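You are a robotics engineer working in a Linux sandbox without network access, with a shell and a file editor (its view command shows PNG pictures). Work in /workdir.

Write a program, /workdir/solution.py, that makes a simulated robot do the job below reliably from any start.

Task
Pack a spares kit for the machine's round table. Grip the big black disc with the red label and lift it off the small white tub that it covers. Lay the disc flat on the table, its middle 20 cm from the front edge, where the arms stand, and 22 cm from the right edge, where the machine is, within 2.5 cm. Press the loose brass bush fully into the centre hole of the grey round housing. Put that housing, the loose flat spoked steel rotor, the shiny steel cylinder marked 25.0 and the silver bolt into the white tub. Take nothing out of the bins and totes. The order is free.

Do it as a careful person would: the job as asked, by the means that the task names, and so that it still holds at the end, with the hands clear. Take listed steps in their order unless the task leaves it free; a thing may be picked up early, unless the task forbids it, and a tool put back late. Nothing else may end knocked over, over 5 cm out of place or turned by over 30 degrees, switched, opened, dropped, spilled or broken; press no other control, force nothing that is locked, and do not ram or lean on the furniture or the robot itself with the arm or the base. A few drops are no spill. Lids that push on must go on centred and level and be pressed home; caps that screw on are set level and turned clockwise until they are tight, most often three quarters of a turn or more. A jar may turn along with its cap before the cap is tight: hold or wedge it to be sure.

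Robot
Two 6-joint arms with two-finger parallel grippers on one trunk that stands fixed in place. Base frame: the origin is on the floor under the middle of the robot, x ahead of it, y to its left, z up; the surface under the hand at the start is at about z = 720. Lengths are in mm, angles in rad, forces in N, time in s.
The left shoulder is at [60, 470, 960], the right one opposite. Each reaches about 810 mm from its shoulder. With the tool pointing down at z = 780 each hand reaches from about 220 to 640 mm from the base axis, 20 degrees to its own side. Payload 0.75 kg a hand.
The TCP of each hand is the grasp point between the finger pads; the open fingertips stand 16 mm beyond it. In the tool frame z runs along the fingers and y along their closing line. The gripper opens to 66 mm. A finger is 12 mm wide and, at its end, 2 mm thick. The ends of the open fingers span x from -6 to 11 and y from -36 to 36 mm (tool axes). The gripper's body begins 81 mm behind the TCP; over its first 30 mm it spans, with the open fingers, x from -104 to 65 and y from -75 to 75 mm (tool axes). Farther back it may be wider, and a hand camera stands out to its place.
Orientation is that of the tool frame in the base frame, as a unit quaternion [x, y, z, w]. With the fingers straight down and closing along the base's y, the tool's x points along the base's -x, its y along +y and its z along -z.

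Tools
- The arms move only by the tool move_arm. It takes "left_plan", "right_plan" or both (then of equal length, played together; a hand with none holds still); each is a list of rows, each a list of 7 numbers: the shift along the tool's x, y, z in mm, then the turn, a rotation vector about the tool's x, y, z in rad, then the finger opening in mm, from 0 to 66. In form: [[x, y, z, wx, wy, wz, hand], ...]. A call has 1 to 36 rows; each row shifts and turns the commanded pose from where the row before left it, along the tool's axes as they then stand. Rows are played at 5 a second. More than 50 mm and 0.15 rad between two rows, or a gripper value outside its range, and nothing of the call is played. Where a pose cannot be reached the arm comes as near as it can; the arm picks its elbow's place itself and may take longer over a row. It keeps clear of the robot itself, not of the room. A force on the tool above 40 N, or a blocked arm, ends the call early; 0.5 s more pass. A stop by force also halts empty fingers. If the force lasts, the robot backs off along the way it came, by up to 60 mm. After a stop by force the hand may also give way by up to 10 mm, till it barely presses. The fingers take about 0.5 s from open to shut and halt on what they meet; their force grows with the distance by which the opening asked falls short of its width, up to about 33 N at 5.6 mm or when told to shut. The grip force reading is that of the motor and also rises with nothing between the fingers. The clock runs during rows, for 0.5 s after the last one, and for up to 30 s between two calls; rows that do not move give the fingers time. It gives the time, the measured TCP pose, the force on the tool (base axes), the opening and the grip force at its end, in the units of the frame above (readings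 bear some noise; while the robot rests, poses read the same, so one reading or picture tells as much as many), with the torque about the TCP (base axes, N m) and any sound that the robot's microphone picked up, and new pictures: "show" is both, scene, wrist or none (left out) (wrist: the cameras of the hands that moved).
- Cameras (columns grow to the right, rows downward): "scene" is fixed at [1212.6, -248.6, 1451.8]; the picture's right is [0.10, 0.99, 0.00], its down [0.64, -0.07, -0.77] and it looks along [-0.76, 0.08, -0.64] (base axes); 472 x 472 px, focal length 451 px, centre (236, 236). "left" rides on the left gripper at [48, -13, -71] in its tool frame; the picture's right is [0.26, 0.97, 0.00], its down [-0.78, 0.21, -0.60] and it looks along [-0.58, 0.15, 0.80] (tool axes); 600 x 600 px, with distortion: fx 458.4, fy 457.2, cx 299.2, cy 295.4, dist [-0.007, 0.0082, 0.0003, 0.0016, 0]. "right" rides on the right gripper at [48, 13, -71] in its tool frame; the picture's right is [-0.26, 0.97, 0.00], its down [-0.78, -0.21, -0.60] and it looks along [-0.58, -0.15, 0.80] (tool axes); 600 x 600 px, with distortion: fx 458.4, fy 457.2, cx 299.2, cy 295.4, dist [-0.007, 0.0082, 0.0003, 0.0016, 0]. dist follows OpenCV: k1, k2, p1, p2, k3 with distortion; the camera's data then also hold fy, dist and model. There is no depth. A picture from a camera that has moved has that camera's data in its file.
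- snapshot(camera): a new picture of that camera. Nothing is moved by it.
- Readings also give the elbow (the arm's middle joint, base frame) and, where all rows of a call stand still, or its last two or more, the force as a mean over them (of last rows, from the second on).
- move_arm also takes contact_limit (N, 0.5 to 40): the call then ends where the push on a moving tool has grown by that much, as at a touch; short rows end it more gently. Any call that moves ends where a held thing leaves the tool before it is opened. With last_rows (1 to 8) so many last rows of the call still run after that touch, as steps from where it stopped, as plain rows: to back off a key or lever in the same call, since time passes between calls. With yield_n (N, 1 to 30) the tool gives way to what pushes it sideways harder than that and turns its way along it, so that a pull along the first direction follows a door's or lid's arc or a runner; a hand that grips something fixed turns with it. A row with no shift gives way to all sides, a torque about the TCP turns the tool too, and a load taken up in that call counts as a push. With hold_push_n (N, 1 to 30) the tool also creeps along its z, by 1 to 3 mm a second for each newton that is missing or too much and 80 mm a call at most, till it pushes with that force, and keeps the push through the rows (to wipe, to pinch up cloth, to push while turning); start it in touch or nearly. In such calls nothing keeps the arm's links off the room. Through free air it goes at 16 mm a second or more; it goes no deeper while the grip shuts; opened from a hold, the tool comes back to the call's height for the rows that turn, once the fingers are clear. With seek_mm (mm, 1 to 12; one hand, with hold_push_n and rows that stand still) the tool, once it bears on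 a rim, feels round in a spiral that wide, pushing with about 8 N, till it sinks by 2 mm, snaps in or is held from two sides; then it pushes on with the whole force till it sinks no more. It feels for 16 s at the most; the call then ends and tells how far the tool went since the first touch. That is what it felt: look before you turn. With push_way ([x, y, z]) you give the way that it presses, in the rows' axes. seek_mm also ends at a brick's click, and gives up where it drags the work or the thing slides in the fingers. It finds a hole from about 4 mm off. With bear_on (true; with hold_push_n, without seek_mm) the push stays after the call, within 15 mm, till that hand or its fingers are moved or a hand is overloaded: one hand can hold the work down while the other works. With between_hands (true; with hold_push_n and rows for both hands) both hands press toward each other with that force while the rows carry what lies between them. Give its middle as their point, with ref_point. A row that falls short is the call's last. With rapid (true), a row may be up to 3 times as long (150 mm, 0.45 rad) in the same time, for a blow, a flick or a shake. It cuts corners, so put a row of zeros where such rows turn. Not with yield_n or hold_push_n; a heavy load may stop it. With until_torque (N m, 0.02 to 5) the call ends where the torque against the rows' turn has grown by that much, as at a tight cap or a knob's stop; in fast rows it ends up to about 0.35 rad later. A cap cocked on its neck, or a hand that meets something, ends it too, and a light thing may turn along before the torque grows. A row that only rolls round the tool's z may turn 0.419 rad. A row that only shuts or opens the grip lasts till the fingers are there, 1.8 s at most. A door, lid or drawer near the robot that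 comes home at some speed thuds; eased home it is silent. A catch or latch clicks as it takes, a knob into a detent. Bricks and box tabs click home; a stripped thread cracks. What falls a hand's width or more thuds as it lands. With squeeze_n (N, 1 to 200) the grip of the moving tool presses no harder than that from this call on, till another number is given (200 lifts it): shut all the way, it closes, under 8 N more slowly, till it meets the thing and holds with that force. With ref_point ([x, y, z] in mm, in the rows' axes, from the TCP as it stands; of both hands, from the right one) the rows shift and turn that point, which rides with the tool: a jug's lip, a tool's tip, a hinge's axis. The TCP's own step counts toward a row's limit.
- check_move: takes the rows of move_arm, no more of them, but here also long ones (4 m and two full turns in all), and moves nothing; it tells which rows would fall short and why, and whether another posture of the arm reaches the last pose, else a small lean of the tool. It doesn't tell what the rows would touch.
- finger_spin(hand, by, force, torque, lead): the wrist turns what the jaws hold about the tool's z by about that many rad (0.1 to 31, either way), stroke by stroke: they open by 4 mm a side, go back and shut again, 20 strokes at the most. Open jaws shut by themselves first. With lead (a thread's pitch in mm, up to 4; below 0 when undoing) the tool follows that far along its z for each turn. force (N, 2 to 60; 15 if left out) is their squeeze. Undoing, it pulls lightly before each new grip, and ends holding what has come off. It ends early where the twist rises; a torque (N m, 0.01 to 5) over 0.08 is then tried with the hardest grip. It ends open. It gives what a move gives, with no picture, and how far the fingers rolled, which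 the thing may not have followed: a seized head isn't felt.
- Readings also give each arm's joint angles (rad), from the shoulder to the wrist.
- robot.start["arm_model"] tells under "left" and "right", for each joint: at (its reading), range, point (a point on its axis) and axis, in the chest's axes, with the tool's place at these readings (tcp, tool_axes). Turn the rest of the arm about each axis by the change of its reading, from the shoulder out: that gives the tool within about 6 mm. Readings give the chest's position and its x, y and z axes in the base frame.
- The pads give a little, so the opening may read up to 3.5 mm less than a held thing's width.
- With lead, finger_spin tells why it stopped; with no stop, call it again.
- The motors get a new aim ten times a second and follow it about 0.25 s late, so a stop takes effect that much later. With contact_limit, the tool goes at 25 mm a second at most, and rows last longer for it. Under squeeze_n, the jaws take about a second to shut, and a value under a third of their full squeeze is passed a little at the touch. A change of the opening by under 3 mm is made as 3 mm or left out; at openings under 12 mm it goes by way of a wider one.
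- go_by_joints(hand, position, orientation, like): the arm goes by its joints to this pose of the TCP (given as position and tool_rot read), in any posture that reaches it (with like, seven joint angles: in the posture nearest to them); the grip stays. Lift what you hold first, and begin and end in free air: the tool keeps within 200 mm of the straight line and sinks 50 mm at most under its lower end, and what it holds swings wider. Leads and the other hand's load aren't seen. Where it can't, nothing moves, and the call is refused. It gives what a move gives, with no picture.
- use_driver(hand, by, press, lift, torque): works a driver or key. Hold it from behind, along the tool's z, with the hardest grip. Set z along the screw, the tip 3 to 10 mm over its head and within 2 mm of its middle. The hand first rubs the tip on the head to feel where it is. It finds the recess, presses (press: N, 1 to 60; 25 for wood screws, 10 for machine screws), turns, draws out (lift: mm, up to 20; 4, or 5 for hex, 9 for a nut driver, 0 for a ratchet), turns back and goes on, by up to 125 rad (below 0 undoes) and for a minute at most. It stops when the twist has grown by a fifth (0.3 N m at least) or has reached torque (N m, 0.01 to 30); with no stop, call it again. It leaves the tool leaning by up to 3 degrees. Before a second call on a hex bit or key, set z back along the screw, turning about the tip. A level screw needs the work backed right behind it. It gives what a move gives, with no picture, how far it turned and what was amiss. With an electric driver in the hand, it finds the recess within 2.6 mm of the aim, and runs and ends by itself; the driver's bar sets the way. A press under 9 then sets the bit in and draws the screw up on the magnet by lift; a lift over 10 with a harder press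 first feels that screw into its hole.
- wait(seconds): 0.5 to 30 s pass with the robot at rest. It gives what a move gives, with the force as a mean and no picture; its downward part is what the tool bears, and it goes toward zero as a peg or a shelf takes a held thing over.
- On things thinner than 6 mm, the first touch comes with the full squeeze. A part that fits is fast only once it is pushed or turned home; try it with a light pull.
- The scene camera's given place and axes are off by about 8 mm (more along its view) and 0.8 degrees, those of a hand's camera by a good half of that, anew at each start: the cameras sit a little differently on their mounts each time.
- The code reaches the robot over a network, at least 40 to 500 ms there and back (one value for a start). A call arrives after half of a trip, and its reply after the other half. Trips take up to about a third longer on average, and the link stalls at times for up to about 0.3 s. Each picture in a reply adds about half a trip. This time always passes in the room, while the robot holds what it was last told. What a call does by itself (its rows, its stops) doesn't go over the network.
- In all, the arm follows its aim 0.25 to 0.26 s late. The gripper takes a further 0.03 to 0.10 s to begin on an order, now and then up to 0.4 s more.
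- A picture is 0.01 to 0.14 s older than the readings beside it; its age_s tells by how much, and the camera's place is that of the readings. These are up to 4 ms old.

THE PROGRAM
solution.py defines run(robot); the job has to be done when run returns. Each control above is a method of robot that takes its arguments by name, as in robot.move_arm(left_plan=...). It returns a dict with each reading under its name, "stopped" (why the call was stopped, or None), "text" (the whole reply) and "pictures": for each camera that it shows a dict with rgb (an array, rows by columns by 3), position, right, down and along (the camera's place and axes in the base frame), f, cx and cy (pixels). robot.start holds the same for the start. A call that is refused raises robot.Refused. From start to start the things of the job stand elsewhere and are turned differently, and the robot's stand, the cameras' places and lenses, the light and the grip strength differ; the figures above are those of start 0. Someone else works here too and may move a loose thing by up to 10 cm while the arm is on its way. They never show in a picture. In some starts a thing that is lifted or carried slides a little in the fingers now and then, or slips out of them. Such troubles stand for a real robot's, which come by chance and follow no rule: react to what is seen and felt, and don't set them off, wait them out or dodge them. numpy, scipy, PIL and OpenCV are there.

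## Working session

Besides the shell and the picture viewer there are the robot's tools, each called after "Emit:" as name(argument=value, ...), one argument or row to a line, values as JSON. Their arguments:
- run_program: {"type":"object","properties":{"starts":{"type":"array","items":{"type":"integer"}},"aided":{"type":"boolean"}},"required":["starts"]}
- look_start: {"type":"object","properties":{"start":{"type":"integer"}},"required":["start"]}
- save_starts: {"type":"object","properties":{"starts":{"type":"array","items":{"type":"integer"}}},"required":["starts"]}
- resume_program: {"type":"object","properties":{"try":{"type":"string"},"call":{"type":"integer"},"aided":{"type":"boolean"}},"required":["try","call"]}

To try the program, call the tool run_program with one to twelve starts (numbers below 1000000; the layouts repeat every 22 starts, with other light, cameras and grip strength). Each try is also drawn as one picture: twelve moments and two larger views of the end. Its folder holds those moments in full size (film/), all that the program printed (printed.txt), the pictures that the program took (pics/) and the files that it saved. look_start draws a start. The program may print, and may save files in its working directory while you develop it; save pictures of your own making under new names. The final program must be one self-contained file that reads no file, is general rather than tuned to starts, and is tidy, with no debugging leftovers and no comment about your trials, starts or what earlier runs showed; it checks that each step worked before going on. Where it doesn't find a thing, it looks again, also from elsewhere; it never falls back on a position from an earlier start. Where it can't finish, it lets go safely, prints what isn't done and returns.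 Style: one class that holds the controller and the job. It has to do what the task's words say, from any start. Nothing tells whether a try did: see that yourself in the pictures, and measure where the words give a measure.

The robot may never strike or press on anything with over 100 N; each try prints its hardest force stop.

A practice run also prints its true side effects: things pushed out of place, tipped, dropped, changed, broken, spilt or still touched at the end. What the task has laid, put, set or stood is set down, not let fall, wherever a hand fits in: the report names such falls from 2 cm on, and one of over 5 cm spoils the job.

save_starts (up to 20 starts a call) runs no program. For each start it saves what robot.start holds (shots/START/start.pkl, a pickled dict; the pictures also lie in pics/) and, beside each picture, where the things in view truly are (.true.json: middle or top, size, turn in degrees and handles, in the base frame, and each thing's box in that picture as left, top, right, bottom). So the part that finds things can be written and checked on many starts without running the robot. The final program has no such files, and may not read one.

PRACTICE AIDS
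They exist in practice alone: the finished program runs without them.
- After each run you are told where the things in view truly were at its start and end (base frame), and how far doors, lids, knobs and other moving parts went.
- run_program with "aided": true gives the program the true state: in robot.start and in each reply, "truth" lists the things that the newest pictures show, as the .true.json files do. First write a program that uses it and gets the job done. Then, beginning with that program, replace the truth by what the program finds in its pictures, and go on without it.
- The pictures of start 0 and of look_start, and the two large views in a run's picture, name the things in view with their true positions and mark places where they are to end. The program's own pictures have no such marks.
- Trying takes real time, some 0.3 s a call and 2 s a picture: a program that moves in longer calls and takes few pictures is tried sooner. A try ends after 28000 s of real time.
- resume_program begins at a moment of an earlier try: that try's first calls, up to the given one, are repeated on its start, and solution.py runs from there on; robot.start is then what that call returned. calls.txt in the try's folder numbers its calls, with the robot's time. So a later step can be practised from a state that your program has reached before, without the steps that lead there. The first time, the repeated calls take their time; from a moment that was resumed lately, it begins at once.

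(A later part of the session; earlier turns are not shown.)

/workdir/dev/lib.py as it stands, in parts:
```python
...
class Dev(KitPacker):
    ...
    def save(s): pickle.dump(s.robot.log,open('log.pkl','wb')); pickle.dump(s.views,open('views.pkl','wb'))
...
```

```bash
cd /workdir; cat src/b_vision.py src/c_classify.py
```

```text
# ---------------------------------------------------------------- outlines

# Round things: the height of the face that is matched, the outer radius, and the circles that
# show as (radius, height, side); side 1 is the half toward the camera, -1 the other, 0 all.
HOUSING = [(24, 21, -1), (23.2, 21.8, 1), (24, 0.5, 1), (20.5, 22, 0), (12.2, 22, 1)]
SHAPES = {
    "disc": Record(top=46.0, radius=90.0, circles=[(90, 45.5, -1), (90, 45.5, 1), (90, 0, 1)]),
    "housing": Record(top=22.0, radius=24.0, circles=HOUSING + [(6.1, 22, 0)]),
    "bushed housing": Record(top=22.0, radius=24.0, circles=HOUSING + [(10.2, 29.9, 0), (3.8, 30, 0)]),
    "bush": Record(top=13.0, radius=10.5, circles=[(10.2, 12.9, 0), (3.8, 13, 0)]),
    "cylinder": Record(top=25.0, radius=24.0, circles=[(23.9, 24.8, -1), (23.9, 24.8, 1)]),
    "rotor": Record(top=9.5, radius=27.0, circles=[(26.8, 9.2, -1), (21.8, 9.5, 0), (9.6, 12, -1)]),
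    "bolt": Record(top=7.0, radius=30.0, circles=None),
    "tub": Record(top=60.0, radius=72.0, circles=None),
}


def segment(start, end, count):
    """Points along a line, and its direction at each."""
    start, end = np.array(start, float), np.array(end, float)
    way = (end - start) / np.linalg.norm(end - start)
    return start + np.linspace(0.08, 0.92, count)[:, None] * (end - start), np.tile(way, (count, 1))


def joined(parts):
    return np.vstack([p for p, _ in parts]), np.vstack([t for _, t in parts])


def round_outline(circles, eye):
    parts = []
    for radius, height, side in circles:
        out = heading(np.linspace(0, 2 * np.pi, int(24 + 1.5 * radius), endpoint=False))
        points = radius * out + height * UP
        sight = eye - points
        facing = (out * sight).sum(1) / np.linalg.norm(sight, axis=1)
        shown = facing > 0.05 if side > 0 else facing < 0.05 if side < 0 else np.isfinite(facing)
        parts.append((points[shown], np.cross(UP, out[shown])))
    return joined(parts)


def tub_outline():
    parts = []
    for angle in np.arange(4) * np.pi / 2:
        out, along = heading(angle), heading(angle + np.pi / 2)
        for half in (58.7, 52.8):
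            middle = half * out + 60 * UP
            parts.append(segment(middle - 48 * along, middle + 48 * along, 16))
    return joined(parts)


def outline(kind, base, yaw, eye):
    """Points and tangents of a thing's edges as seen from eye; base is the middle of its foot."""
    rot = turn(yaw * UP)
    eye = (eye - base) @ rot
    points, tangents = tub_outline() if kind == "tub" else round_outline(SHAPES[kind].circles, eye)
    return points @ rot.T + base, tangents @ rot.T


def finger_corners(gap, side, back):
    """Corners of a finger's section so far behind its end: near and far inner, far and near outer."""
    near, far = TIP[0] + TIP_HALF + FLARE_NEAR * back, TIP[0] - TIP_HALF - FLARE_FAR * back
    inner, outer = gap / 2 + FLARE_IN * back, gap / 2 + TIP_THICK + FLARE_OUT * back
    return np.array([[x, side * y, TIP[2] - back]
                     for x, y in ((near, inner), (far, inner), (far, outer), (near, outer))])


def finger_outline(gap):
    parts = []
    for side in (-1, 1):
        end, root = finger_corners(gap, side, 0), finger_corners(gap, side, 30)
        for a, b in ((end[0], end[1]), (end[1], root[1]), (root[3], end[3])):
            parts.append(segment(*(a, b)[::-side], 10))
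    return joined(parts)


# ---------------------------------------------------------------- edges

def image_normals(view, points, tangents):
    uv = project(view, points)
    along = project(view, points + 0.05 * tangents) - uv
    along /= np.linalg.norm(along, axis=1, keepdims=True) + 1e-9
    return uv, np.c_[along[:, 1], -along[:, 0]]


def find_edges(view, uv, normals, reach):
    """How far along each normal the nearest strong edge lies, and whether there is one."""
    steps = np.arange(-np.ceil(reach) - 3, np.ceil(reach) + 3.1, 0.5)
    profile = sample(view.smooth, uv[:, None] + steps[None, :, None] * normals[:, None])
    slope = np.linalg.norm(profile[:, 2:] - profile[:, :-2], axis=2)
    steps = steps[1:-1]
    peak = (slope[:, 1:-1] >= slope[:, :-2]) & (slope[:, 1:-1] >= slope[:, 2:])
    off = steps[1:-1] / reach
    merit = np.sqrt(slope[:, 1:-1]) * peak * np.exp(-0.5 * off ** 2) * (np.abs(off) < 1.3)
    row, best = np.arange(len(uv)), merit.argmax(1) + 1
    a, b, c = slope[row, best - 1], slope[row, best], slope[row, best + 1]
    offset = steps[best] + 0.25 * np.clip((a - c) / np.minimum(a - 2 * b + c, -1e-9), -2, 2)
    edge, tangents = uv + offset[:, None] * normals, normals[:, ::-1] * [-1, 1]
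    aslant = np.linalg.norm(sample(view.smooth, edge + tangents) - sample(view.smooth, edge - tangents), axis=1) / 2
    beside = np.minimum(slope[row, np.maximum(best - 5, 0)], slope[row, np.minimum(best + 5, len(steps) - 1)])
    return offset, (merit.max(1) > 0) & (b - beside > 1.2 * view.grain) & (aslant < 0.7 * b)


def fit_edges(view, model, x, steps, prior, reaches, usable):
    """Moves the parameters x until the model's outline lies on the picture's edges.

    model(x) gives points and tangents, and prior is the weight that holds x where it began.
    Returns x, its covariance, and the shares of the outline that are in view and that fit.
    """
    start = x
    for reach in reaches:
        points, tangents = model(x, None)
        uv, normals = image_normals(view, points, tangents)
        offset, found = find_edges(view, uv, normals, reach)
        in_view = usable(uv, normals)
        jac = np.stack([((project(view, model(x + d, x)[0]) - uv) * normals).sum(1) / d.sum()
                        for d in np.diag(steps)], 1)
        change = np.zeros(len(x))
        for scale in (reach, reach / 2, reach / 4, reach / 4):
            miss = offset - jac @ change
            weight = (found & in_view) / (1 + (miss / max(scale, 0.6)) ** 2) ** 2
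            normal = jac.T @ (jac * weight[:, None]) + prior
            change = np.linalg.solve(normal, jac.T @ (weight * offset) + prior @ (start - x))
        x = x + change
    fits = found & in_view & (np.abs(offset - jac @ change) < max(1.2, reaches[-1] / 2))
    return x, np.linalg.inv(normal), in_view.mean(), fits.sum() / max(in_view.sum(), 1)


def fit_mount(view, gap):
    """Where a camera sits in the tool frame, by the fingers' outline: a shift, or None.

    The view is given in the tool frame, at the camera's nominal place.
    """
    points, tangents = finger_outline(gap)
    normals = image_normals(view, points, tangents)[1]
    grid = np.mgrid[-14:14.1:0.8, -14:14.1:0.8, -14:14.1:2].reshape(3, -1).T @ view.rot.T
    uv = project(view, points[::2] - grid[:, None])
    outside, inside = (sample(view.grey, uv + s * normals[::2]) for s in (4, -4))
    shift = grid[np.clip(np.log((outside + 0.05) / (inside + 0.05)), -0.7, 0.7).mean(1).argmax()]
    shift, _, in_view, fit = fit_edges(
        view, lambda x, _: (points - x, tangents), shift, [0.1] * 3, np.eye(3) / 100, (6, 3, 2),
        lambda uv, n: (sample(view.grey, uv + 5 * n) > 0.45) & (sample(view.grey, uv - 5 * n) < 0.45))
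    return Record(shift=shift, merit=in_view * fit)


def refine(view, kind, base, yaw, slack, height_slack):
    """Fits a thing's outline to the picture from a guess that may be off by slack."""
    def model(x, seen_as):
        eye = view.p if seen_as is None else x[:3] + turn((x[3] - seen_as[3]) * UP) @ (view.p - seen_as[:3])
        return outline(kind, x[:3], x[3], eye)

    top = base + SHAPES[kind].top * UP
    scale = view.f[0] / max((top - view.p) @ view.rot[:, 2], 40.0)
    last = max(1.5, 0.6 * scale)
    reaches = np.geomspace(max(slack * scale, last), last, 4)
    prior = np.diag([1e-4, 1e-4, 4 / height_slack ** 2, 1.0 if SHAPES[kind].circles is None else 1e6])
    x, cov, in_view, fit = fit_edges(view, model, np.r_[base, yaw], [0.1, 0.1, 0.1, 0.002], prior,
                                     reaches, lambda uv, n: sample(view.free, uv) > 0.9)
    return Record(kind=kind, base=x[:3], yaw=x[3], cov=cov[:3, :3], in_view=in_view, fit=fit, scale=scale,
                  doubt=0.008)


# ---------------------------------------------------------------- finding things

def make_view(picture):
    """A picture prepared for matching, its colours scaled so that the table is about 1."""
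    rgb = picture["rgb"].astype(np.float32)
    few = rgb[::4, ::4].reshape(-1, 3)
    bright = few[few.sum(1) >= np.percentile(few.sum(1), 70)]
    colour = rgb / np.maximum(np.median(bright, axis=0), 30)
    smooth = cv2.GaussianBlur(np.sqrt(colour + 0.05), (0, 0), 0.9)
    grey = cv2.GaussianBlur(colour.mean(2), (0, 0), 0.9)
    slope = np.linalg.norm(smooth[::4, 1::4] - smooth[::4, :-1:4], axis=2)
    return Record(colour=colour, smooth=smooth, grey=grey,
                  grain=max(float(np.median(slope[grey[::4, :-1:4] > 0.6])), 0.002) + 0.001,
                  f=np.array([picture["f"], picture.get("fy", picture["f"])]),
                  centre=np.array([picture["cx"], picture["cy"]]), dist=picture.get("dist", np.zeros(5)))


def unhidden(view, bodies):
    """1 where none of these convex bodies, each given by its corners, hides the picture."""
    free = np.ones(view.grey.shape, np.uint8)
    for corners in bodies:
        cv2.fillConvexPoly(free, cv2.convexHull(project(view, corners).round().astype(np.int32)), 0)
    return cv2.erode(free, np.ones((9, 9), np.uint8), borderValue=0).astype(np.float32)


def plan_view(view, middle, reach, height, step):
    """The picture laid onto a level plane: rows run along x and columns along y."""
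    ticks = np.arange(-reach, reach + step / 2, step)
    points = np.stack(np.broadcast_arrays(middle[0] + ticks[:, None], middle[1] + ticks, middle[2] + height), -1)
    sight = points - view.p
    uv = project(view, points).astype(np.float32)
    scale = view.f[0] / np.linalg.norm(sight, axis=2)
    steep = (-sight[..., 2] * scale / view.f[0] > 0.4) & (sight @ view.rot[:, 2] > 20)
    blur = 0.5 * step * view.f[0] / max(view.p[2] - middle[2] - height, 60)
    smooth = cv2.GaussianBlur(view.smooth, (0, 0), blur) if blur > 0.8 else view.smooth
    return Record(points=points, step=step, pixels=scale * step,
                  image=cv2.remap(smooth, uv, None, cv2.INTER_LINEAR, borderMode=cv2.BORDER_REPLICATE),
                  free=cv2.remap(view.free, uv, None, cv2.INTER_LINEAR) * steep)


def edge_field(plan, grain):
    """Direction of the edges as cos and sin of twice their angle, and their strength, at most 1."""
    gx, gy = (cv2.Sobel(plan.image, -1, *d) / 8 for d in ((0, 1), (1, 0)))
    strength = (gx * gx + gy * gy).sum(2)
    norm = plan.free / (strength + (3 * grain * np.minimum(plan.pixels, 1.5)) ** 2)
    fields = (gx * gx - gy * gy).sum(2), 2 * (gx * gy).sum(2), strength
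    return [(f * norm).astype(np.float32) for f in fields]


def outline_response(fields, points, tangents, step):
    """At each place of a plan view, how well the edges there follow this outline."""
    half = int(np.abs(points[:, :2]).max() / step) + 4
    rows, cols = (points[:, :2] / step + half).round().astype(int).T
    angle = 2 * np.arctan2(tangents[:, 0], -tangents[:, 1])
    response = 0
    for field, value in zip(fields, (np.cos(angle), np.sin(angle))):
        kernel = np.zeros((2 * half + 1,) * 2, np.float32)
        np.add.at(kernel, (rows, cols), value / len(points))
        response = response + cv2.filter2D(field, -1, cv2.GaussianBlur(kernel, (0, 0), 0.7),
                                           borderType=cv2.BORDER_CONSTANT)
    return response


def candidates(view, kind, middle, reach, sizes):
    """The places within reach of middle where the edges look most like this thing from above."""
    shape = SHAPES[kind]
    step = 3.0 if kind == "disc" else 1.5 if kind == "tub" or reach > 200 and kind != "bush" else 1.0
    plan = plan_view(view, middle, reach + shape.radius, shape.top, step)
    fields = edge_field(plan, view.grain)
    if shape.circles:
        rings = {(r, shape.top, 0) for r, height, _ in shape.circles if abs(height - shape.top) < 3}
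        tries = [(s, 0.0, round_outline([(r * s, h, 0) for r, h, _ in rings], 1e4 * UP)) for s in sizes]
    else:
        tries = [(1.0, yaw, outline(kind, np.zeros(3), yaw, 1e4 * UP))
                 for yaw in np.arange(0, np.pi / 2, np.pi / 36)]
    responses = np.array([outline_response(fields, *lines, step) for _, _, lines in tries])
    best = responses.max(0) * (np.linalg.norm(plan.points[..., :2] - middle[:2], axis=2) <= reach)
    found = []
    for _ in range(5):
        row, col = np.unravel_index(best.argmax(), best.shape)
        if best[row, col] < 0.15:
            break
        yaw = tries[responses[:, row, col].argmax()][1]
        found += [(view.p + (plan.points[row, col] - view.p) / size - shape.top * UP, yaw) for size in sizes]
        cv2.circle(best, (int(col), int(row)), int(0.6 * shape.radius / step), 0, -1)
    return found


def ring_colours(view, base, height, radii):
    """Colours on level rings round a point, where they are in view."""
    points = base + height * UP + np.array(radii)[:, None, None] * heading(np.linspace(0, 2 * np.pi, 36))
    uv = project(view, points.reshape(-1, 3))
    colours = sample(view.colour, uv)[sample(view.free, uv) > 0.9]
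    return colours if len(colours) else np.full((1, 3), np.nan)


def yellowness(colours):
    return (np.minimum(colours[..., 0], colours[..., 1]) - colours[..., 2]) / (colours.sum(-1) + 0.1)


def blueness(colours):
    return (colours[..., 2] - colours[..., 1]) / (colours.sum(-1) + 0.1)


def redness(colours):
    return (colours[..., 0] - colours[..., 1:].max(-1)) / (colours.sum(-1) + 0.1)


def looks_right(view, seen):
    """Whether a fitted outline has the colours of the thing that was looked for."""
    shape = SHAPES[seen.kind]
    if seen.in_view < 0.6 or seen.fit < 0.55:
        return False

    def rings(*radii, height=shape.top):
        return ring_colours(view, seen.base, height, radii)

    def level(colours):
        return np.median(colours.mean(1))

    if seen.kind == "tub":
        return True
    if not np.percentile(rings(shape.radius + 16, shape.radius + 22, height=0).mean(1), 65) > 0.55:
        return False
    if seen.kind == "disc":
        return level(rings(30, 50, 75)) < 0.5 and np.mean(redness(rings(66, 74, 82)) > 0.2) > 0.01
    if seen.kind in ("bush", "bushed housing"):
        height = SHAPES["bush"].top + SEAT * (seen.kind != "bush")
        face, hole = rings(6, 8, height=height), rings(0.5, 1.5, 2.5, height=height)
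        glares = level(face) > 1.0 and np.median(yellowness(hole)) > 0.03
        return (glares or np.median(yellowness(face)) > 0.05) and level(hole) < 0.75 * level(face)
    hub = np.median(blueness(rings(6, 7.5, height=12 if seen.kind == "rotor" else shape.top)))
    if seen.kind == "rotor":
        return hub > 0.035 > np.median(blueness(rings(16, 24)))
    if seen.kind == "housing":
        return (0.3 < level(rings(14, 16, 18, 22)) < 0.88 and np.percentile(blueness(rings(8, 10, 12)), 85) < 0.035
                and level(rings(1, 2.5)) < 0.55 * level(rings(8, 10)))
    label = rings(*range(2, 14)).mean(1)
    return (level(rings(1, 3, 5)) > 0.5 and abs(hub) < 0.025
            and 0.12 < np.percentile(label, 3) < 0.8 * np.percentile(label, 80))


def bolt_zones(along, across):
    """The shank, the head's wings, the table at both sides and beyond both ends, from above."""
    x, y = along, np.abs(across)
    wide = np.where(x < -16, 9, 5)
    return ((np.abs(x) < 28) & (y < 4.5), (np.abs(x + 25.5) < 3.5) & (y > 5) & (y < 9),
            (np.abs(x) < 33) & (y > wide + 5) & (y < wide + 11), (np.abs(np.abs(x) - 39) < 4) & (y < 9))


def find_bolt(view, middle, reach, on_table, least=0.7):
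    """The bolt shows as a patch of fine detail of its shape, with some shade, on the smooth table."""
    step = 1.5 if reach > 100 else 1.0
    plan = plan_view(view, middle, reach + 45, SHAPES["bolt"].top, step)
    grey = plan.image.mean(2)
    detail = np.abs(grey - cv2.GaussianBlur(grey, (0, 0), 2.0 / step))
    busy = np.clip(cv2.GaussianBlur(detail, (0, 0), 1.0 / step) / 0.012 - 0.4, 0, 1)
    free = cv2.erode((plan.free * on_table(plan.points)).astype(np.float32), np.ones((5, 5)))
    busy = busy * free + 0.25 * (1 - free)
    dx, dy = np.mgrid[-45:45.1:step, -45:45.1:step]
    yaws = np.arange(0, 2 * np.pi, np.pi / 18)

    def zones(yaw, shift=(0, 0)):
        c, s = np.cos(yaw), np.sin(yaw)
        x, y = dx - shift[0], dy - shift[1]
        return bolt_zones(c * x + s * y, c * y - s * x)

    def kernel(*place):
        return sum(w * z / z.sum() for w, z in zip((0.75, 0.25, -0.8, -0.6), zones(*place))).astype(np.float32)

    scores = np.array([cv2.filter2D(busy, -1, kernel(yaw)) for yaw in yaws])
    best = scores.max(0) * (np.linalg.norm(plan.points[..., :2] - middle[:2], axis=2) <= reach) * (grey > 0.5)
    row, col = np.unravel_index(best.argmax(), best.shape)
    if best[row, col] < least:
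        return None
    patch, levels = (cv2.getRectSubPix(image, dx.shape, (float(col), float(row))) for image in (busy, grey))
    yaw = yaws[scores[:, row, col].argmax()]
    shank, wings, flanks, _ = zones(yaw)
    if np.percentile(levels[shank | wings], 10) > 0.92 * np.percentile(levels[flanks], 75):
        return None
    tries = [(yaw + d, shift) for d in np.linspace(-0.12, 0.12, 7) for shift in np.mgrid[-3:4, -3:4].reshape(2, -1).T]
    merits = np.array([(patch * kernel(*place)).sum() for place in tries])
    weights = np.exp((merits - merits.max()) / 0.02)
    yaw, shift = (np.average([place[i] for place in tries], 0, weights) for i in (0, 1))
    return Record(kind="bolt", base=np.r_[plan.points[row, col, :2] + shift, middle[2]], yaw=yaw, cov=None,
                  fit=float(merits.max()), in_view=1.0, scale=plan.pixels[row, col] / step)


def detect(view, kind, middle, reach, rough=False):
    """The best match for a round thing or the tub within reach of middle, or None."""
    best = None
    for base, yaw in candidates(view, kind, middle, reach, (0.9, 0.95, 1.0, 1.05, 1.1) if rough else (1.0,)):
        seen = refine(view, kind, base, yaw, 6 if kind == "disc" else 2.5, 20)
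        seen.doubt *= 5 if rough else 1
        if looks_right(view, seen) and (best is None or seen.fit > best.fit + 0.02):
            best = seen
    return best


def trace(view, kind, base, yaw, reach):
    """The outline of a thing that is known to be near base, be it in shade or partly hidden; or None."""
    guesses = [(base, yaw)] + [(base + 4.5 * out, yaw) for out in heading(np.arange(6) * np.pi / 3)]
    fits = [refine(view, kind, *guess, 4.0, 2.0) for guess in guesses + candidates(view, kind, base, reach, (1.0,))]
    fits = [seen for seen in fits if seen.in_view > 0.12 and seen.fit > 0.5 and span(seen.base, base) < reach]
    return max(fits, key=lambda seen: seen.fit * seen.in_view ** 0.5, default=None)


def flange_gap(view, base):
    """By how much the bush stands proud of its seat in a housing near base, or None if it isn't in it."""
    bush = trace(view, "bush", base + SEAT * UP, 0.0, 12.0)
    if bush is None:
        return None
    top = bush.base + SHAPES["bush"].top * UP
    hidden = unhidden(view, [top + 10.5 * heading(np.arange(16) * np.pi / 8) - np.array([8 * UP, 0 * UP] * 8)])
    housing = trace(Record(**{**vars(view), "free": view.free * hidden}), "housing", base, 0.0, 12.0)
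    if housing is None:
        return None
    sight = top - view.p
    on_axis = bush.base + sight * ((housing.base - top)[:2] @ sight[:2]) / (sight[:2] @ sight[:2])
    return on_axis[2] - housing.base[2] - SEAT if span(on_axis, housing.base) < 2 else None
```

```bash
cd /workdir; cat dev/lib.py dev/rep.py dev/off.py tmp/ed.py tmp/sum.sh solution.py; ls runs | tail -12
```

```text
import glob,pickle,time
_src=''.join(open(f).read() for f in sorted(glob.glob('/workdir/src/[a-z]_*.py')))
open('/workdir/tmp/all.py','w').write(_src)
exec(compile(_src,'/workdir/tmp/all.py','exec'))
np.set_printoptions(suppress=True,linewidth=220,precision=1)
NAME={'disc':'disc','housing':'tall housing','bushed housing':'tall housing','bush':'brass bush','cylinder':'setting master','rotor':'rotor','bolt':'bolt','tub':'weighing tub'}
class Spy:
    def __init__(s,r): s.r=r; s.start=r.start; s.Refused=r.Refused; s.log=[('start',{},r.start)]; s.truth={}; s.eat(r.start)
    def eat(s,rep):
        for t in rep.get('truth') or []:
            for k,n in NAME.items():
                if t['name']==n and 'centre' in t and t['centre'][0]<s.truth.get('disc0',[600])[0]+130:
                    if k in s.truth and k in('rotor','bush','housing','bushed housing') and np.linalg.norm(np.subtract(t['centre'],s.truth[k]['centre']))>5 and t['centre'][0]>s.truth.get('disc0',[600])[0]+90: continue
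                    s.truth[k]=t
                    if k=='disc': s.truth.setdefault('disc0',t['centre'])
    def __getattr__(s,n):
        def f(**kw):
            rep=getattr(s.r,n)(**kw); s.log.append((n,kw,rep)); s.eat(rep); return rep
        return f
class Dev(KitPacker):
    def __init__(s,robot):
        s.f=open('out.txt','w'); s.views=[]; super().__init__(Spy(robot))
    def log(s,*a): print(f'[{len(s.robot.log)-1}]',*[round(x,2) if isinstance(x,float) else x for x in a],file=s.f,flush=True)
    def log_move(s,arm,goal,q,way):
        s.log('  mv',arm.hand[0],'t',s.reply['t'],'to',goal[0].round(0),'err',(arm.p-goal[0]).round(1),'D %.0f'%np.linalg.norm(arm.p-200*arm.rot[:,2]-arm.shoulder),'F',s.reply[arm.hand+'_contact_force'],'gap',arm.gap,arm.held.kind if arm.held else '',s.reply['text'][s.reply['text'].find('ound'):][:40] if 'ound' in s.reply['text'] else '')
    def log_seen(s,kind,seen,view):
        tr=s.robot.truth.get(kind); tr=(tr['centre'],tr['foot_top_z'][0],tr['yaw'],tr['tilt']) if tr else None
        s.views.append(dict(i=len(s.robot.log)-1,kind=kind,seen=seen and {k:v for k,v in vars(seen).items() if k!='mark'},p=view.p,rot=view.rot,gap=view.gap,load=view.load,hand=view.arm.hand,cp=view.arm.camera_p,cr=view.arm.camera_rot))
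        s.log('  see',kind,*((seen.base,'yaw %.0f fit %.2f view %.2f'%(np.degrees(seen.yaw),seen.fit,seen.in_view)) if seen else ('NONE',)),'truth',tr)
    def log_things(s):
        for k,t in s.things.items():
            tr=s.robot.truth.get(k)
            s.log('   ',k,t.base,'truth err',(t.base[:2]-tr['centre'][:2]) if tr else None)
        for h,a in s.arms.items(): s.log('   ',h,np.degrees(a.errors[:6]),a.errors[6:9],np.degrees(a.errors[9:]))
    def save(s): pickle.dump(s.robot.log,open('log.pkl','wb')); pickle.dump(s.views,open('views.pkl','wb'))
def resume(robot,d,call):
    L=pickle.load(open(f'/workdir/runs/{d}/log.pkl','rb')); now=robot.start
    class W:
        start=L[0][2]; Refused=robot.Refused
        def __getattr__(s,n): return getattr(robot,n)
    J=Dev(W()); J.take_readings(now)
    for h,a in J.arms.items():
        for n,kw,r in L[1:call+1]:
            if n=='go_by_joints' and kw['hand']==h: a.command=np.array(kw['position']),Rotation.from_quat(kw['orientation']).as_matrix()
            for row in kw.get(h+'_plan') or []:
                p,rot=a.command; a.command=p+rot@row[:3],rot@turn(row[3:6]); a.opening=row[6]
            if r['stopped'] and kw.get(h+'_plan'): a.command=read_pose(r,h)
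    return J
class Hybrid:
    """Replays a run's first calls from its log, then goes on with the real robot."""
    def __init__(s,robot,d,n):
        s.r=robot; s.L=pickle.load(open(f'/workdir/runs/{d}/log.pkl','rb'))[:n+1]; s.start=s.L[0][2]; s.i=0; s.Refused=robot.Refused; s.off=0
    def __getattr__(s,name):
        def f(**kw):
            s.i+=1
            if s.i>=len(s.L): return getattr(s.r,name)(**kw)
            n,k,r=s.L[s.i]; assert n==name,(s.i,n,name)
            for h in HANDS:
                if h+'_plan' in kw:
                    d=np.abs(np.sum(kw[h+'_plan'],0)-np.sum(k[h+'_plan'],0))[:3].max()
                    if d>0.2: print('REPLAY DIFFERS',s.i,round(d,2))
            return r
        return f
import sys; sys.path.insert(0,'/workdir/dev')
from off import *
import os,lib
class Stop(BaseException): pass
class End:
    class Refused(Exception): pass
    def __getattr__(s,n):
        def f(**kw): raise Stop()
        return f
def replay(d,n,hook=None):
    os.chdir('/workdir/tmp'); J=Dev(Hybrid(End(),d,n))
    if hook: hook(J)
    try: J.work()
    except Stop: pass
    return J
import sys; sys.path.insert(0,'/workdir/dev')
from lib import *
class Fake:
    Refused=Exception
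    def __init__(s,start): s.start=start
    def snapshot(s,camera): return s.next
def load(d):
    L=pickle.load(open(f'/workdir/runs/{d}/log.pkl','rb')); F=Fake(L[0][2]); J=Dev.__new__(Dev); J.f=sys.stdout; KitPacker.__init__(J,Spy(F)); V=[]
    for i,(n,kw,r) in enumerate(L):
        J.robot.eat(r)
        if n=='snapshot':
            if kw['camera']!='scene':
                F.next=r; v=J.take_view(J.arms[kw['camera']]); v.i=i; v.rgb=r['pictures'][kw['camera']]['rgb']; v.truth=dict(J.robot.truth); V.append(v)
        else: J.take_readings(r)
    return J,V,L
def crop(v,uv,r,pts=None,label='',n=240):
    k=n/(2*r); M=np.array([[k,0,n/2-k*uv[0]],[0,k,n/2-k*uv[1]]]); im=cv2.warpAffine(v.rgb,M,(n,n),flags=cv2.INTER_CUBIC)
    if pts is not None:
        for u in project(v,pts): cv2.circle(im,tuple(int(round(x)) for x in M@[*u,1]),0,(255,0,0))
    cv2.putText(im,label,(2,12),0,.4,(255,255,0)); return im
def show(v,s,label='',n=240):
    pts=outline(s.kind,s.base,s.yaw,v.p)[0] if s.kind!='bolt' else s.base+7*UP+np.array([[x,y,0] for x in range(-29,30,2) for y in ((-9,9) if x<-21 else (-5,5))])@turn(s.yaw*UP).T
    return crop(v,project(v,s.base+SHAPES[s.kind].top*.7*UP),(SHAPES[s.kind].radius*1.25+6)*s.scale,pts,label+' %.2f'%s.fit,n)
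def sheet(ims,f='/workdir/tmp/a.png',cols=6):
    ims=ims+[np.zeros_like(ims[0])]*(-len(ims)%cols); cv2.imwrite(f,np.vstack([np.hstack(ims[i:i+cols]) for i in range(0,len(ims),cols)])[...,::-1])
def sub(f,a,b,n=1):
    s=open(f).read(); assert s.count(a)>=1,(f,a); open(f,'w').write(s.replace(a,b,n))
def between(f,a,b,new):
    s=open(f).read(); i=s.index(a); j=s.index(b,i) if b else len(s); open(f,'w').write(s[:i]+new+s[j:])
A,B,C,D,E,F,G,H=['/workdir/src/'+n+'.py' for n in 'a_geometry b_vision c_classify d_room e_control f_seeing g_planning h_job'.split()]
#!/bin/bash
# short digest of a run's log
for d in /workdir/runs/$1_*; do echo "== $(basename $d)"; grep "SETBACK\|grip \|stopover\|pinch\|HANGING\| rel \|proud\|short\|in tub\|top press\|NONE" $d/out.txt | sed "s/{'name.*'centre': \(\[[^]]*\]\).*/\1/; s/ cost.*draw \[0. 0. 0.\] \[\]//; s/; the commanded.*//; s/ truth.*//" | tr '\n' ';' | sed 's/  */ /g'; echo; done
import sys; sys.path.insert(0,'/workdir/dev')
from lib import *
def run(robot):
    J=Dev(robot)
    try: J.work()
    finally: J.save()
022_start8
023_start8
024_start3
024_start8
025_start0
025_start1
025_start2
025_start8
026_start4
026_start5
026_start6
026_start8
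```

```bash
cd /workdir; bash tmp/sum.sh 026; grep -n "" runs/026_start6/out.txt | sed -n 20,75p | cut -c1-220
```

```text
== 026_start4
[22] grip disc right lean 15.0 yaw 39.05 cost 2.6 draw [-38.8 -31.5 0. ] [];[45] grip bush left lean 10.0 yaw -50.24;[57] rel [ 2.1 0.6 63.2];[59] rel [-0.8 0.8 32.6];[63] rel [ 0.1 1.5 22.1];[65] rel [ 1. -0.5 34. ];[69] rel [ 1.2 0.8 21.5];[71] rel [ 0.2 -0.1 30.9];[75] rel [ 0.6 0.9 20.9];[77] rel [-0.3 1.2 33.6];[81] rel [ 0.3 0.7 20.6];[81] stopover bush [405. 60. 720.];[87] SETBACK the bush doesn't enter the hole;[88] grip bush left lean 10.0 yaw -49.89;[98] rel [ 1.1 0.5 61.9];[100] rel [-0.8 -0.1 32.5];[104] rel [-0.7 3. 21.6];[106] rel [ 0.4 -1.1 32.8];[110] rel [-1.1 1. 21. ];[112] rel [ 0.1 0.1 33.7];[116] rel [-1.4 2.4 20.4];[118] rel [-0.5 -0.4 31.7];[122] rel [-0.7 2.2 20.2];[122] stopover bush [405. 60. 720.];[127] SETBACK the bush doesn't enter the hole;[128] grip bush left lean 10.0 yaw -49.74;[139] rel [ 0.2 -3.5 60.1];[141] rel [ 1.1 -1. 34.1];[145] rel [-0.4 1.8 21.2];[147] rel [-0.3 -0.6 32.2];[151] rel [-2.2 1.9 21.2];[153] rel [-0.9 0.7 33.5];[157] rel [-0.8 -2. 24. ];[159] rel [-1.5 -1.1 32.4];[163] rel [-0.9 2.4 21. ];[163] stopover bush [405. 60. 720.];[168] SETBACK the bush doesn't enter the hole;[169] grip bush left lean 10.0 yaw -49.83;[180] rel [-1.2 -0.3 59.6];[182] rel [ 2. -0.3 33.6];[186] rel [-0.3 1. 20.9];[188] rel [ 0.6 -0.3 31.4];[192] rel [-0. 0.5 21.7];[194] rel [ 0.5 0. 32.6];[198] rel [-0.5 2.4 20.7];[200] rel [ 1.1 -0.7 31.6];[204] rel [-1. 2.2 20.2];[204] stopover bush [405. 60. 720.];[209] SETBACK the bush doesn't enter the hole;[210] grip bush left lean 10.0 yaw -49.9;[221] rel [ 1. -0.4 59.9];[223] rel [-0.4 1. 34.3];[227] rel [ 0.2 -0.6 16.7];[234] top press [-1.4 0.8 1.1];[237] proud -0.84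 [315.0, -15.0, 743.0];[237] grip bolt right lean 0.0 yaw 27.17;[253] short 5.89;[259] in tub bolt [ 8.2 30.9 3.5] 0.7;[259] grip cylinder left lean 32.0 yaw -36.44 cost 9.23 draw [-24.1 17.8 0. ] [];[271] stopover cylinder [ 285. -105. 720.];[277] grip cylinder right lean 0.0 yaw 58.12;[280] grip cylinder right lean 0.0 yaw 59.27;[293] short 0.37;[299] in tub cylinder [-22.7 2.6 1.1] 0.9;[299] grip bushed housing right lean 10.0 yaw 61.41;[313] short 0.34;[319] in tub bushed housing [25. -3.9 2.4] 0.8;[319] grip rotor left lean 0.0 yaw -28.02;[329] stopover rotor [285. 15. 720.];[334] grip rotor right lean 5.0 yaw 50.14;[349] short 0.86;[355] in tub rotor None None;[355] see rotor NONE;[355] pinch right 10.0 -0.28 [ 479.6 -130.8 719.8] -> [ 514. -101.6 720. ];
== 026_start5
[22] grip disc right lean 26.0 yaw 46.12 cost 5.35 draw [-48.5 -50.5 0. ] [];[44] grip bush left lean 0.0 yaw -45.03;[56] rel [ 0.1 0.7 61.4];[58] rel [-0.8 1.8 32. ];[62] rel [ 0.2 -0.2 17.5];[69] top press [ 0.7 -0.1 0.6];[72] proud -1.07 [292.0, 122.0, 743.0];[72] grip bolt right lean 15.0 yaw 53.59;[87] short 2.2;[93] in tub bolt [ 8.6 -29.7 3.6] 0.62;[93] grip cylinder left lean 26.0 yaw -28.39 cost 11.2 draw [-35.2 19. 0. ] [];[103] stopover cylinder [315. -15. 720.];[109] grip cylinder right lean 5.0 yaw 60.36;[122] short 0.29;[128] in tub cylinder [-23.3 -3.5 2.6] 0.98;[128] grip bushed housing left lean 5.0 yaw -55.91;[137] stopover bushed housing [315. 0. 720.];[142] grip bushed housing right lean 10.0 yaw 61.33;[155] short 0.79;[161] in tub bushed housing [23.4 2.1 4.5] 0.82;[161] grip rotor left lean 5.0 yaw -25.41;[170] stopover rotor [315. 0. 720.];[175] grip rotor right lean 10.0 yaw 61.21;[178] see rotor NONE;[180] see rotor NONE;[192] short 0.32;[198] in tub rotor [-18.7 -2.7 25.7] 0.77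;[198] pinch right 26.0 90.85 [450. -68.5 719.9] -> [494.6 -18. 720. ];
== 026_start6
[22] grip disc right lean 32.0 yaw 39.69 cost 8.63 draw [-41.5 -91. 0. ] [];[35] SETBACK the disc has met something on its way down;[38] SETBACK the disc has met something on its way down;[41] SETBACK the disc has met something on its way down;[44] SETBACK the disc has met something on its way down;[47] SETBACK the disc has met something on its way down;[50] SETBACK the disc has met something on its way down;[53] SETBACK the disc has met something on its way down;[53] SETBACK there is no room for the disc;[54] SETBACK there is no room for the disc;[55] SETBACK there is no room for the disc;[56] SETBACK there is no room for the disc;[57] SETBACK there is no room for the disc;[58] SETBACK there is no room for the disc;[59] SETBACK there is no room for the disc;[59] SETBACK there is no room for the disc;[60] SETBACK there is no room for the disc;[61] SETBACK there is no room for the disc;[62] SETBACK there is no room for the disc;[63] SETBACK there is no room for the disc;[64] SETBACK there is no room for the disc;[65] SETBACK there is no room for the disc;
== 026_start8
[22] grip disc right lean 5.0 yaw 45.14 cost 0.92 draw [-14.1 -14.2 0. ] [];[44] grip bush left lean 5.0 yaw -55.12;[58] rel [ 0.5 -0.9 64.6];[60] rel [-2. 0. 32.7];[64] rel [ 0.4 0.6 21.1];[66] rel [ 2.6 -0.8 33.5];[70] rel [-0.5 0.4 20.2];[72] rel [-0.6 0.1 32.2];[76] rel [-1. 1.3 20.2];[78] rel [-0.5 0. 33.2];[82] rel [-0.2 1.4 19.7];[89] top press [-1.1 2.1 0.5];[92] proud -1.2 [287.0, -13.0, 743.0];[92] grip bolt right lean 20.0 yaw 122.33;[96] see bolt NONE;[100] grip bolt right lean 10.0 yaw 127.21;[106] SETBACK something is in the way of the right hand;[107] grip bolt right lean 5.0 yaw 126.69;[113] SETBACK something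 is in the way of the right hand;[114] grip bolt right lean 5.0 yaw 127.64;[120] SETBACK something is in the way of the right hand;[121] grip bolt right lean 15.0 yaw 128.28;[123] see bolt NONE;[138] short 1.72;[144] in tub bolt [ 7.2 30.7 3.7] 0.69;[144] grip cylinder left lean 20.0 yaw -40.98;[154] stopover cylinder [285. -90. 720.];[160] grip cylinder right lean 0.0 yaw 59.1;[174] short 0.58;[180] in tub cylinder [-23. -0.5 2.4] 1.0;[180] grip bushed housing right lean 5.0 yaw 63.54;[193] short 0.73;[199] in tub bushed housing [24. -3. 3.7] 0.79;[199] grip rotor left lean 0.0 yaw -46.32;[209] stopover rotor [300. 15. 720.];[215] grip rotor right lean 5.0 yaw 63.68;[229] short 1.58;[235] in tub rotor [-17.2 1.5 26.2] 0.87;
20:[22]     bolt [439.8 -27.4 720. ] truth err [3.8 0.6]
21:[22]     left [-0.1  0.6 -1.1  1.  -0.8  0.9] [-0.   5.4  3.5] [-0.  -0.3 -0. ]
22:[22]     right [-0.1  0.3 -1.3  0.8 -0.4 -0.4] [ 0.  -5.4  0.5] [-0.2  0.2 -0. ]
23:[22] grip disc right lean 32.0 yaw 39.69 cost 8.63 draw [-41.5 -91.    0. ] []
24:[24]   mv l t 81.2 to [ 300.  420. 1000.] err [-1.2 -1.2 -0.1] D 342 F [3.7, -0.3, 0.9] gap 66.0  
25:[25]   mv r t 86.6 to [534. -77. 870.] err [1.5 1.8 2. ] D 517 F [7.9, 7.9, -2.0] gap 46.0  
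26:[26]   see disc [567.8 -49.7 745.4] yaw -0 fit 1.00 view 0.35 truth ([559.0, -50.0, 773.0], 745.0, -90.0, 0)
27:[26]       -> [566.1 -50.  745. ]
28:[27]   mv r t 89.4 to [547. -66. 844.] err [-0.2 -1.5 -1.1] D 529 F [-1.0, -1.4, -2.7] gap 46.0  
29:[28]   mv r t 91.2 to [553. -61. 831.] err [0.2 1.1 1.7] D 537 F [-5.6, -3.9, -1.1] gap 46.0  
30:[29]   mv r t 93.7 to [563. -53. 811.] err [-0.4  0.   0.6] D 548 F [3.2, 3.6, -0.8] gap 46.0  
31:[32]   mv r t 101.5 to [ 522. -143.  812.] err [0.4 0.1 0.8] D 459 F [8.2, 4.4, 0.3] gap 22.2 disc 
32:[33]   mv r t 103.5 to [ 522. -143.  826.] err [ 0.8 -0.3 -5.9] D 460 F [6.3, 4.3, -8.1] gap 22.2 disc 
33:[34]   mv r t 110.6 to [ 474. -332.  807.] err [-0.5 -1.7 -1. ] D 348 F [3.4, 1.3, -7.0] gap 21.8 disc 
34:[35]   mv r t 112.9 to [ 474. -332.  785.] err [ 5.2  2.3 10.7] D 350 F [-3.8, -4.4, 2.5] gap 21.8 disc 
35:[35] SETBACK the disc has met something on its way down
36:[36]   mv r t 115.1 to [ 479. -330.  820.] err [-1.9 -1.3 -2.4] D 350 F [-3.9, -2.3, -8.7] gap 21.8 disc 
37:[37]   mv r t 118.2 to [ 474. -332.  807.] err [0.4 1.5 0.9] D 349 F [4.4, 0.6, -6.1] gap 21.8 disc 
38:[38]   mv r t 120.4 to [ 474. -332.  785.] err [ 4.5  2.4 10.6] D 349 F [-5.2, -3.0, 3.0] gap 21.8 disc 
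39:[38] SETBACK the disc has met something on its way down
40:[39]   mv r t 122.6 to [ 478. -330.  820.] err [-1.4 -0.6 -3.8] D 350 F [4.4, 4.4, -8.8] gap 21.8 disc 
41:[40]   mv r t 125.5 to [ 474. -332.  807.] err [0.7 0.2 0.4] D 349 F [3.5, 3.1, -8.1] gap 21.8 disc 
42:[41]   mv r t 127.7 to [ 474. -332.  785.] err [ 3.8  0.9 10.6] D 349 F [-6.2, -5.2, 5.6] gap 21.8 disc 
43:[41] SETBACK the disc has met something on its way down
44:[42]   mv r t 129.9 to [ 477. -332.  820.] err [-2.2 -1.  -2.1] D 349 F [1.9, 0.4, -9.7] gap 21.8 disc 
45:[43]   mv r t 132.8 to [ 474. -332.  807.] err [ 1.  -0.5  0.4] D 349 F [4.9, 2.0, -5.1] gap 21.8 disc 
46:[44]   mv r t 135.0 to [ 474. -332.  785.] err [ 4.4  1.2 10.5] D 349 F [-0.6, -0.3, 1.1] gap 21.8 disc 
47:[44] SETBACK the disc has met something on its way down
48:[45]   mv r t 137.2 to [ 478. -331.  820.] err [-2.6 -2.2 -3.1] D 350 F [-1.6, -0.2, -8.7] gap 21.8 disc 
49:[46]   mv r t 140.1 to [ 474. -332.  807.] err [-0.2  0.  -0.8] D 349 F [-0.2, -1.3, -8.4] gap 21.8 disc 
50:[47]   mv r t 142.3 to [ 474. -332.  785.] err [ 2.6  1.  10.6] D 348 F [-7.5, -5.4, 4.0] gap 21.8 disc 
51:[47] SETBACK the disc has met something on its way down
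52:[48]   mv r t 144.6 to [ 476. -331.  820.] err [-1.9 -1.7 -2.4] D 349 F [-1.3, 1.0, -7.3] gap 21.8 disc 
53:[49]   mv r t 147.4 to [ 474. -332.  807.] err [-0.9 -0.5 -0.3] D 349 F [-1.5, -2.8, -5.9] gap 21.8 disc 
54:[50]   mv r t 149.7 to [ 474. -332.  785.] err [ 4.2  1.5 10.4] D 349 F [-5.2, -4.1, 2.0] gap 21.8 disc 
55:[50] SETBACK the disc has met something on its way down
56:[51]   mv r t 151.9 to [ 478. -331.  820.] err [-1.4 -1.3 -3.1] D 350 F [1.9, 2.5, -10.1] gap 21.8 disc 
57:[52]   mv r t 154.7 to [ 474. -332.  807.] err [1.3 0.1 1.8] D 349 F [3.5, 2.2, -6.5] gap 21.8 disc 
58:[53]   mv r t 157.0 to [ 474. -332.  785.] err [ 3.6  2.1 10.1] D 348 F [-7.1, -2.5, 4.1] gap 21.8 disc 
59:[53] SETBACK the disc has met something on its way down
60:[53] SETBACK there is no room for the disc
61:[54]   mv r t 159.3 to [ 477. -330.  820.] err [-2.  -0.9 -4. ] D 349 F [1.4, 2.0, -9.1] gap 21.8 disc 
62:[54] SETBACK there is no room for the disc
63:[55]   mv r t 161.3 to [ 475. -331.  820.] err [-0.1 -1.3 -1.8] D 349 F [6.2, 3.9, -8.5] gap 21.8 disc 
64:[55] SETBACK there is no room for the disc
65:[56]   mv r t 163.3 to [ 475. -332.  820.] err [-0.9 -1.7 -1.8] D 349 F [0.1, 0.6, -7.7] gap 21.8 disc 
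66:[56] SETBACK there is no room for the disc
67:[57]   mv r t 165.3 to [ 474. -334.  820.] err [-0.7 -1.4 -1.7] D 349 F [2.7, 1.8, -7.3] gap 21.8 disc 
68:[57] SETBACK there is no room for the disc
69:[58]   mv r t 167.2 to [ 474. -336.  820.] err [ 0.1 -1.1 -1. ] D 349 F [6.6, 3.6, -7.0] gap 21.8 disc 
70:[58] SETBACK there is no room for the disc
71:[59]   mv r t 169.2 to [ 474. -337.  820.] err [-0.6 -0.4 -0.7] D 349 F [3.6, 3.1, -8.0] gap 21.8 disc 
72:[59] SETBACK there is no room for the disc
73:[59] SETBACK there is no room for the disc
74:[60]   mv r t 171.2 to [ 473. -337.  820.] err [ 0.  -1.3 -0.6] D 348 F [5.1, 2.9, -6.7] gap 21.8 disc 
75:[60] SETBACK there is no room for the disc
```

```bash
cd /workdir; ls runs/026_start6 runs/026_start6/film; tail -5 runs/026_start6/calls.txt; cat runs/026_start6/printed.txt | tail -5
```

```text
runs/026_start6:
calls.txt
film
film.png
log.pkl
out.txt
pics
printed.txt
solution.py
views.pkl

runs/026_start6/film:
00_0s.png
01_15s.png
02_35s.png
03_49s.png
04_78s.png
05_94s.png
06_102s.png
07_118s.png
08_133s.png
09_150s.png
10_169s.png
11_180s.png
61 173.0 s move_arm
62 174.9 s move_arm
63 176.7 s move_arm
64 178.6 s move_arm
65 180.4 s move_arm
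Setback: there is no room for the disc
Setback: there is no room for the disc
Setback: there is no room for the disc
Setback: there is no room for the disc
Not done: laying the disc, pressing the bush home, packing the bolt, packing the cylinder, packing the bushed housing, packing the rotor, putting the tub back, checking the disc, clearing the hands
```

```bash
cd /workdir; python3 -c "
from PIL import Image
import glob
fs=['runs/026_start6/film/'+f for f in ('05_94s.png','06_102s.png','07_118s.png','11_180s.png')]
ims=[Image.open(f) for f in fs]; print([i.size for i in ims])
w,h=ims[0].size
o=Image.new('RGB',(w*2,h*2))
for k,i in enumerate(ims): o.paste(i.resize((w,h)),(k%2*w,k//2*h))
o.save('tmp/a.png')"
```

```text
[(640, 400), (640, 400), (640, 400), (640, 400)]
```

View /workdir/tmp/a.png

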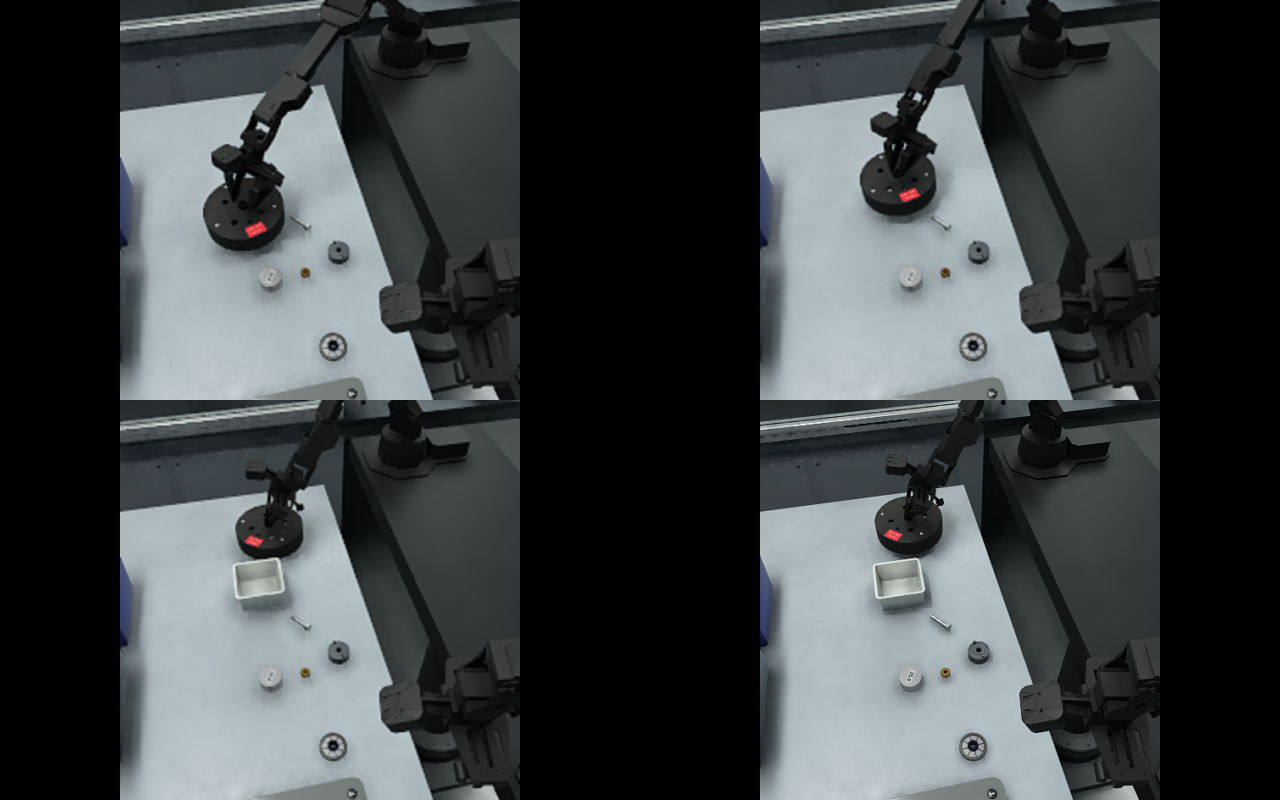

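```bash
cd /workdir; for d in runs/02[0-6]_*; do echo "== $d $(grep -m1 'grip disc' $d/out.txt | cut -c1-60)"; grep " disc $" $d/out.txt | head -5 | cut -c1-140 | tail -3; done 2>/dev/null | head -90
```

```text
== runs/020_start8 
== runs/021_start8 
== runs/022_start8 
== runs/023_start8 
== runs/024_start3 [22] grip disc right lean 5.0 yaw 37.29 cost 0.66 draw [-15.
[34]   mv r t 102.3 to [ 474. -155.  824.] err [-1.9 -0.4 -4.1] D 505 F [7.9, 5.7, -8.8] gap 22.4 disc 
[35]   mv r t 108.9 to [ 467. -335.  805.] err [-0.2 -0.9  3.2] D 412 F [-2.9, -0.4, -5.2] gap 22.4 disc 
[36]   mv r t 110.8 to [ 467. -335.  805.] err [-0.8 -0.3 -1. ] D 413 F [-3.0, -1.4, -7.1] gap 22.4 disc 
== runs/024_start8 [22] grip disc right lean 5.0 yaw 44.02 cost 0.92 draw [-14.
[34]   mv r t 100.5 to [ 440. -102.  824.] err [-0.3 -0.4 -4.8] D 517 F [-2.1, -1.5, -8.9] gap 22.0 disc 
[35]   mv r t 107.2 to [ 435. -281.  805.] err [ 0.8  0.7 -0.1] D 405 F [7.1, 2.8, -7.2] gap 22.0 disc 
[36]   mv r t 109.5 to [ 435. -281.  783.] err [-0.8  0.1  2.1] D 402 F [-1.2, -1.4, -5.5] gap 22.0 disc 
== runs/025_start0 [22] grip disc right lean 15.0 yaw 33.41 cost 1.76 draw [-25
[34]   mv r t 110.3 to [ 522. -375.  807.] err [2.5 1.2 0.7] D 423 F [8.7, 2.0, -7.1] gap 22.5 disc 
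[35]   mv r t 112.4 to [ 522. -375.  807.] err [-1.3 -0.6 -1.2] D 422 F [-1.7, -1.3, -7.4] gap 22.5 disc 
[36]   mv r t 114.6 to [ 522. -375.  785.] err [0.3 0.9 1.4] D 421 F [-5.1, 0.1, -5.0] gap 22.5 disc 
== runs/025_start1 [22] grip disc right lean 32.0 yaw 34.05 cost 8.27 draw [ -2
[35]   mv r t 124.9 to [ 565. -219.  825.] err [-0.1 -2.4 -7.2] D 459 F [7.6, 4.1, -10.5] gap 22.4 disc 
[36]   mv r t 131.3 to [ 513. -387.  806.] err [ 1.8 -0.3  0.8] D 356 F [-5.7, -1.2, -6.3] gap 22.4 disc 
[37]   mv r t 133.9 to [ 513. -387.  784.] err [3.1 1.7 3.2] D 355 F [2.8, 0.2, -5.5] gap 22.4 disc 
== runs/025_start2 [22] grip disc right lean 32.0 yaw 44.78 cost 9.11 draw [-71
[37]   mv r t 118.6 to [ 327. -282.  807.] err [0.6 1.6 1.6] D 265 F [0.0, 1.0, -4.4] gap 22.1 disc 
[38]   mv r t 120.4 to [ 327. -282.  807.] err [-0.  -0.1  0.1] D 264 F [1.1, -0.9, -7.7] gap 22.1 disc 
[39]   mv r t 122.6 to [ 327. -282.  785.] err [0.9 0.  2.4] D 263 F [-2.1, -1.9, -3.4] gap 22.1 disc 
== runs/025_start8 [22] grip disc right lean 5.0 yaw 44.06 cost 0.9 draw [-14.4
[33]   mv r t 100.4 to [ 440. -102.  824.] err [-1.7 -1.8 -7.7] D 515 F [-1.5, -1.5, -8.9] gap 22.0 disc 
[34]   mv r t 107.3 to [ 436. -280.  805.] err [-0.4 -0.2  0.2] D 405 F [-7.9, -4.1, -7.4] gap 22.0 disc 
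[35]   mv r t 109.4 to [ 436. -280.  783.] err [1.6 0.7 2.2] D 405 F [-0.9, 0.0, -4.7] gap 22.0 disc 
== runs/026_start4 [22] grip disc right lean 15.0 yaw 39.05 cost 2.6 draw [-38.
[35]   mv r t 109.2 to [ 419. -381.  807.] err [4.  0.7 2.4] D 325 F [5.0, 0.7, -7.6] gap 22.2 disc 
[36]   mv r t 111.3 to [ 419. -381.  807.] err [1.5 0.8 1.1] D 324 F [6.0, 2.7, -4.8] gap 22.2 disc 
[37]   mv r t 113.5 to [ 419. -381.  785.] err [1.5 0.3 1.2] D 321 F [0.7, -1.1, -8.9] gap 22.2 disc 
== runs/026_start5 [22] grip disc right lean 26.0 yaw 46.12 cost 5.35 draw [-48
[34]   mv r t 108.7 to [ 465. -336.  807.] err [1.6 1.5 1.6] D 355 F [1.7, -0.1, -7.4] gap 21.8 disc 
[35]   mv r t 110.5 to [ 465. -336.  807.] err [ 0.2 -0.4  0.5] D 355 F [2.6, 1.3, -5.7] gap 21.8 disc 
[36]   mv r t 112.7 to [ 465. -336.  785.] err [1.2 0.4 1.7] D 354 F [4.0, 3.1, -5.2] gap 21.8 disc 
== runs/026_start6 [22] grip disc right lean 32.0 yaw 39.69 cost 8.63 draw [-41
[34]   mv r t 110.6 to [ 474. -332.  807.] err [-0.5 -1.7 -1. ] D 348 F [3.4, 1.3, -7.0] gap 21.8 disc 
[35]   mv r t 112.9 to [ 474. -332.  785.] err [ 5.2  2.3 10.7] D 350 F [-3.8, -4.4, 2.5] gap 21.8 disc 
[36]   mv r t 115.1 to [ 479. -330.  820.] err [-1.9 -1.3 -2.4] D 350 F [-3.9, -2.3, -8.7] gap 21.8 disc 
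== runs/026_start8 [22] grip disc right lean 5.0 yaw 45.14 cost 0.92 draw [-14.
[34]   mv r t 98.9 to [432. -95. 823.] err [-0.3 -0.6 -3.7] D 515 F [8.5, 9.4, -7.0] gap 22.0 disc 
[35]   mv r t 105.5 to [ 427. -273.  804.] err [-0.2  0.2  1.5] D 402 F [2.6, 0.6, -6.1] gap 22.0 disc 
[36]   mv r t 107.7 to [ 427. -273.  782.] err [0.3 0.5 3.2] D 400 F [1.3, 1.3, -3.7] gap 22.0 disc 
```

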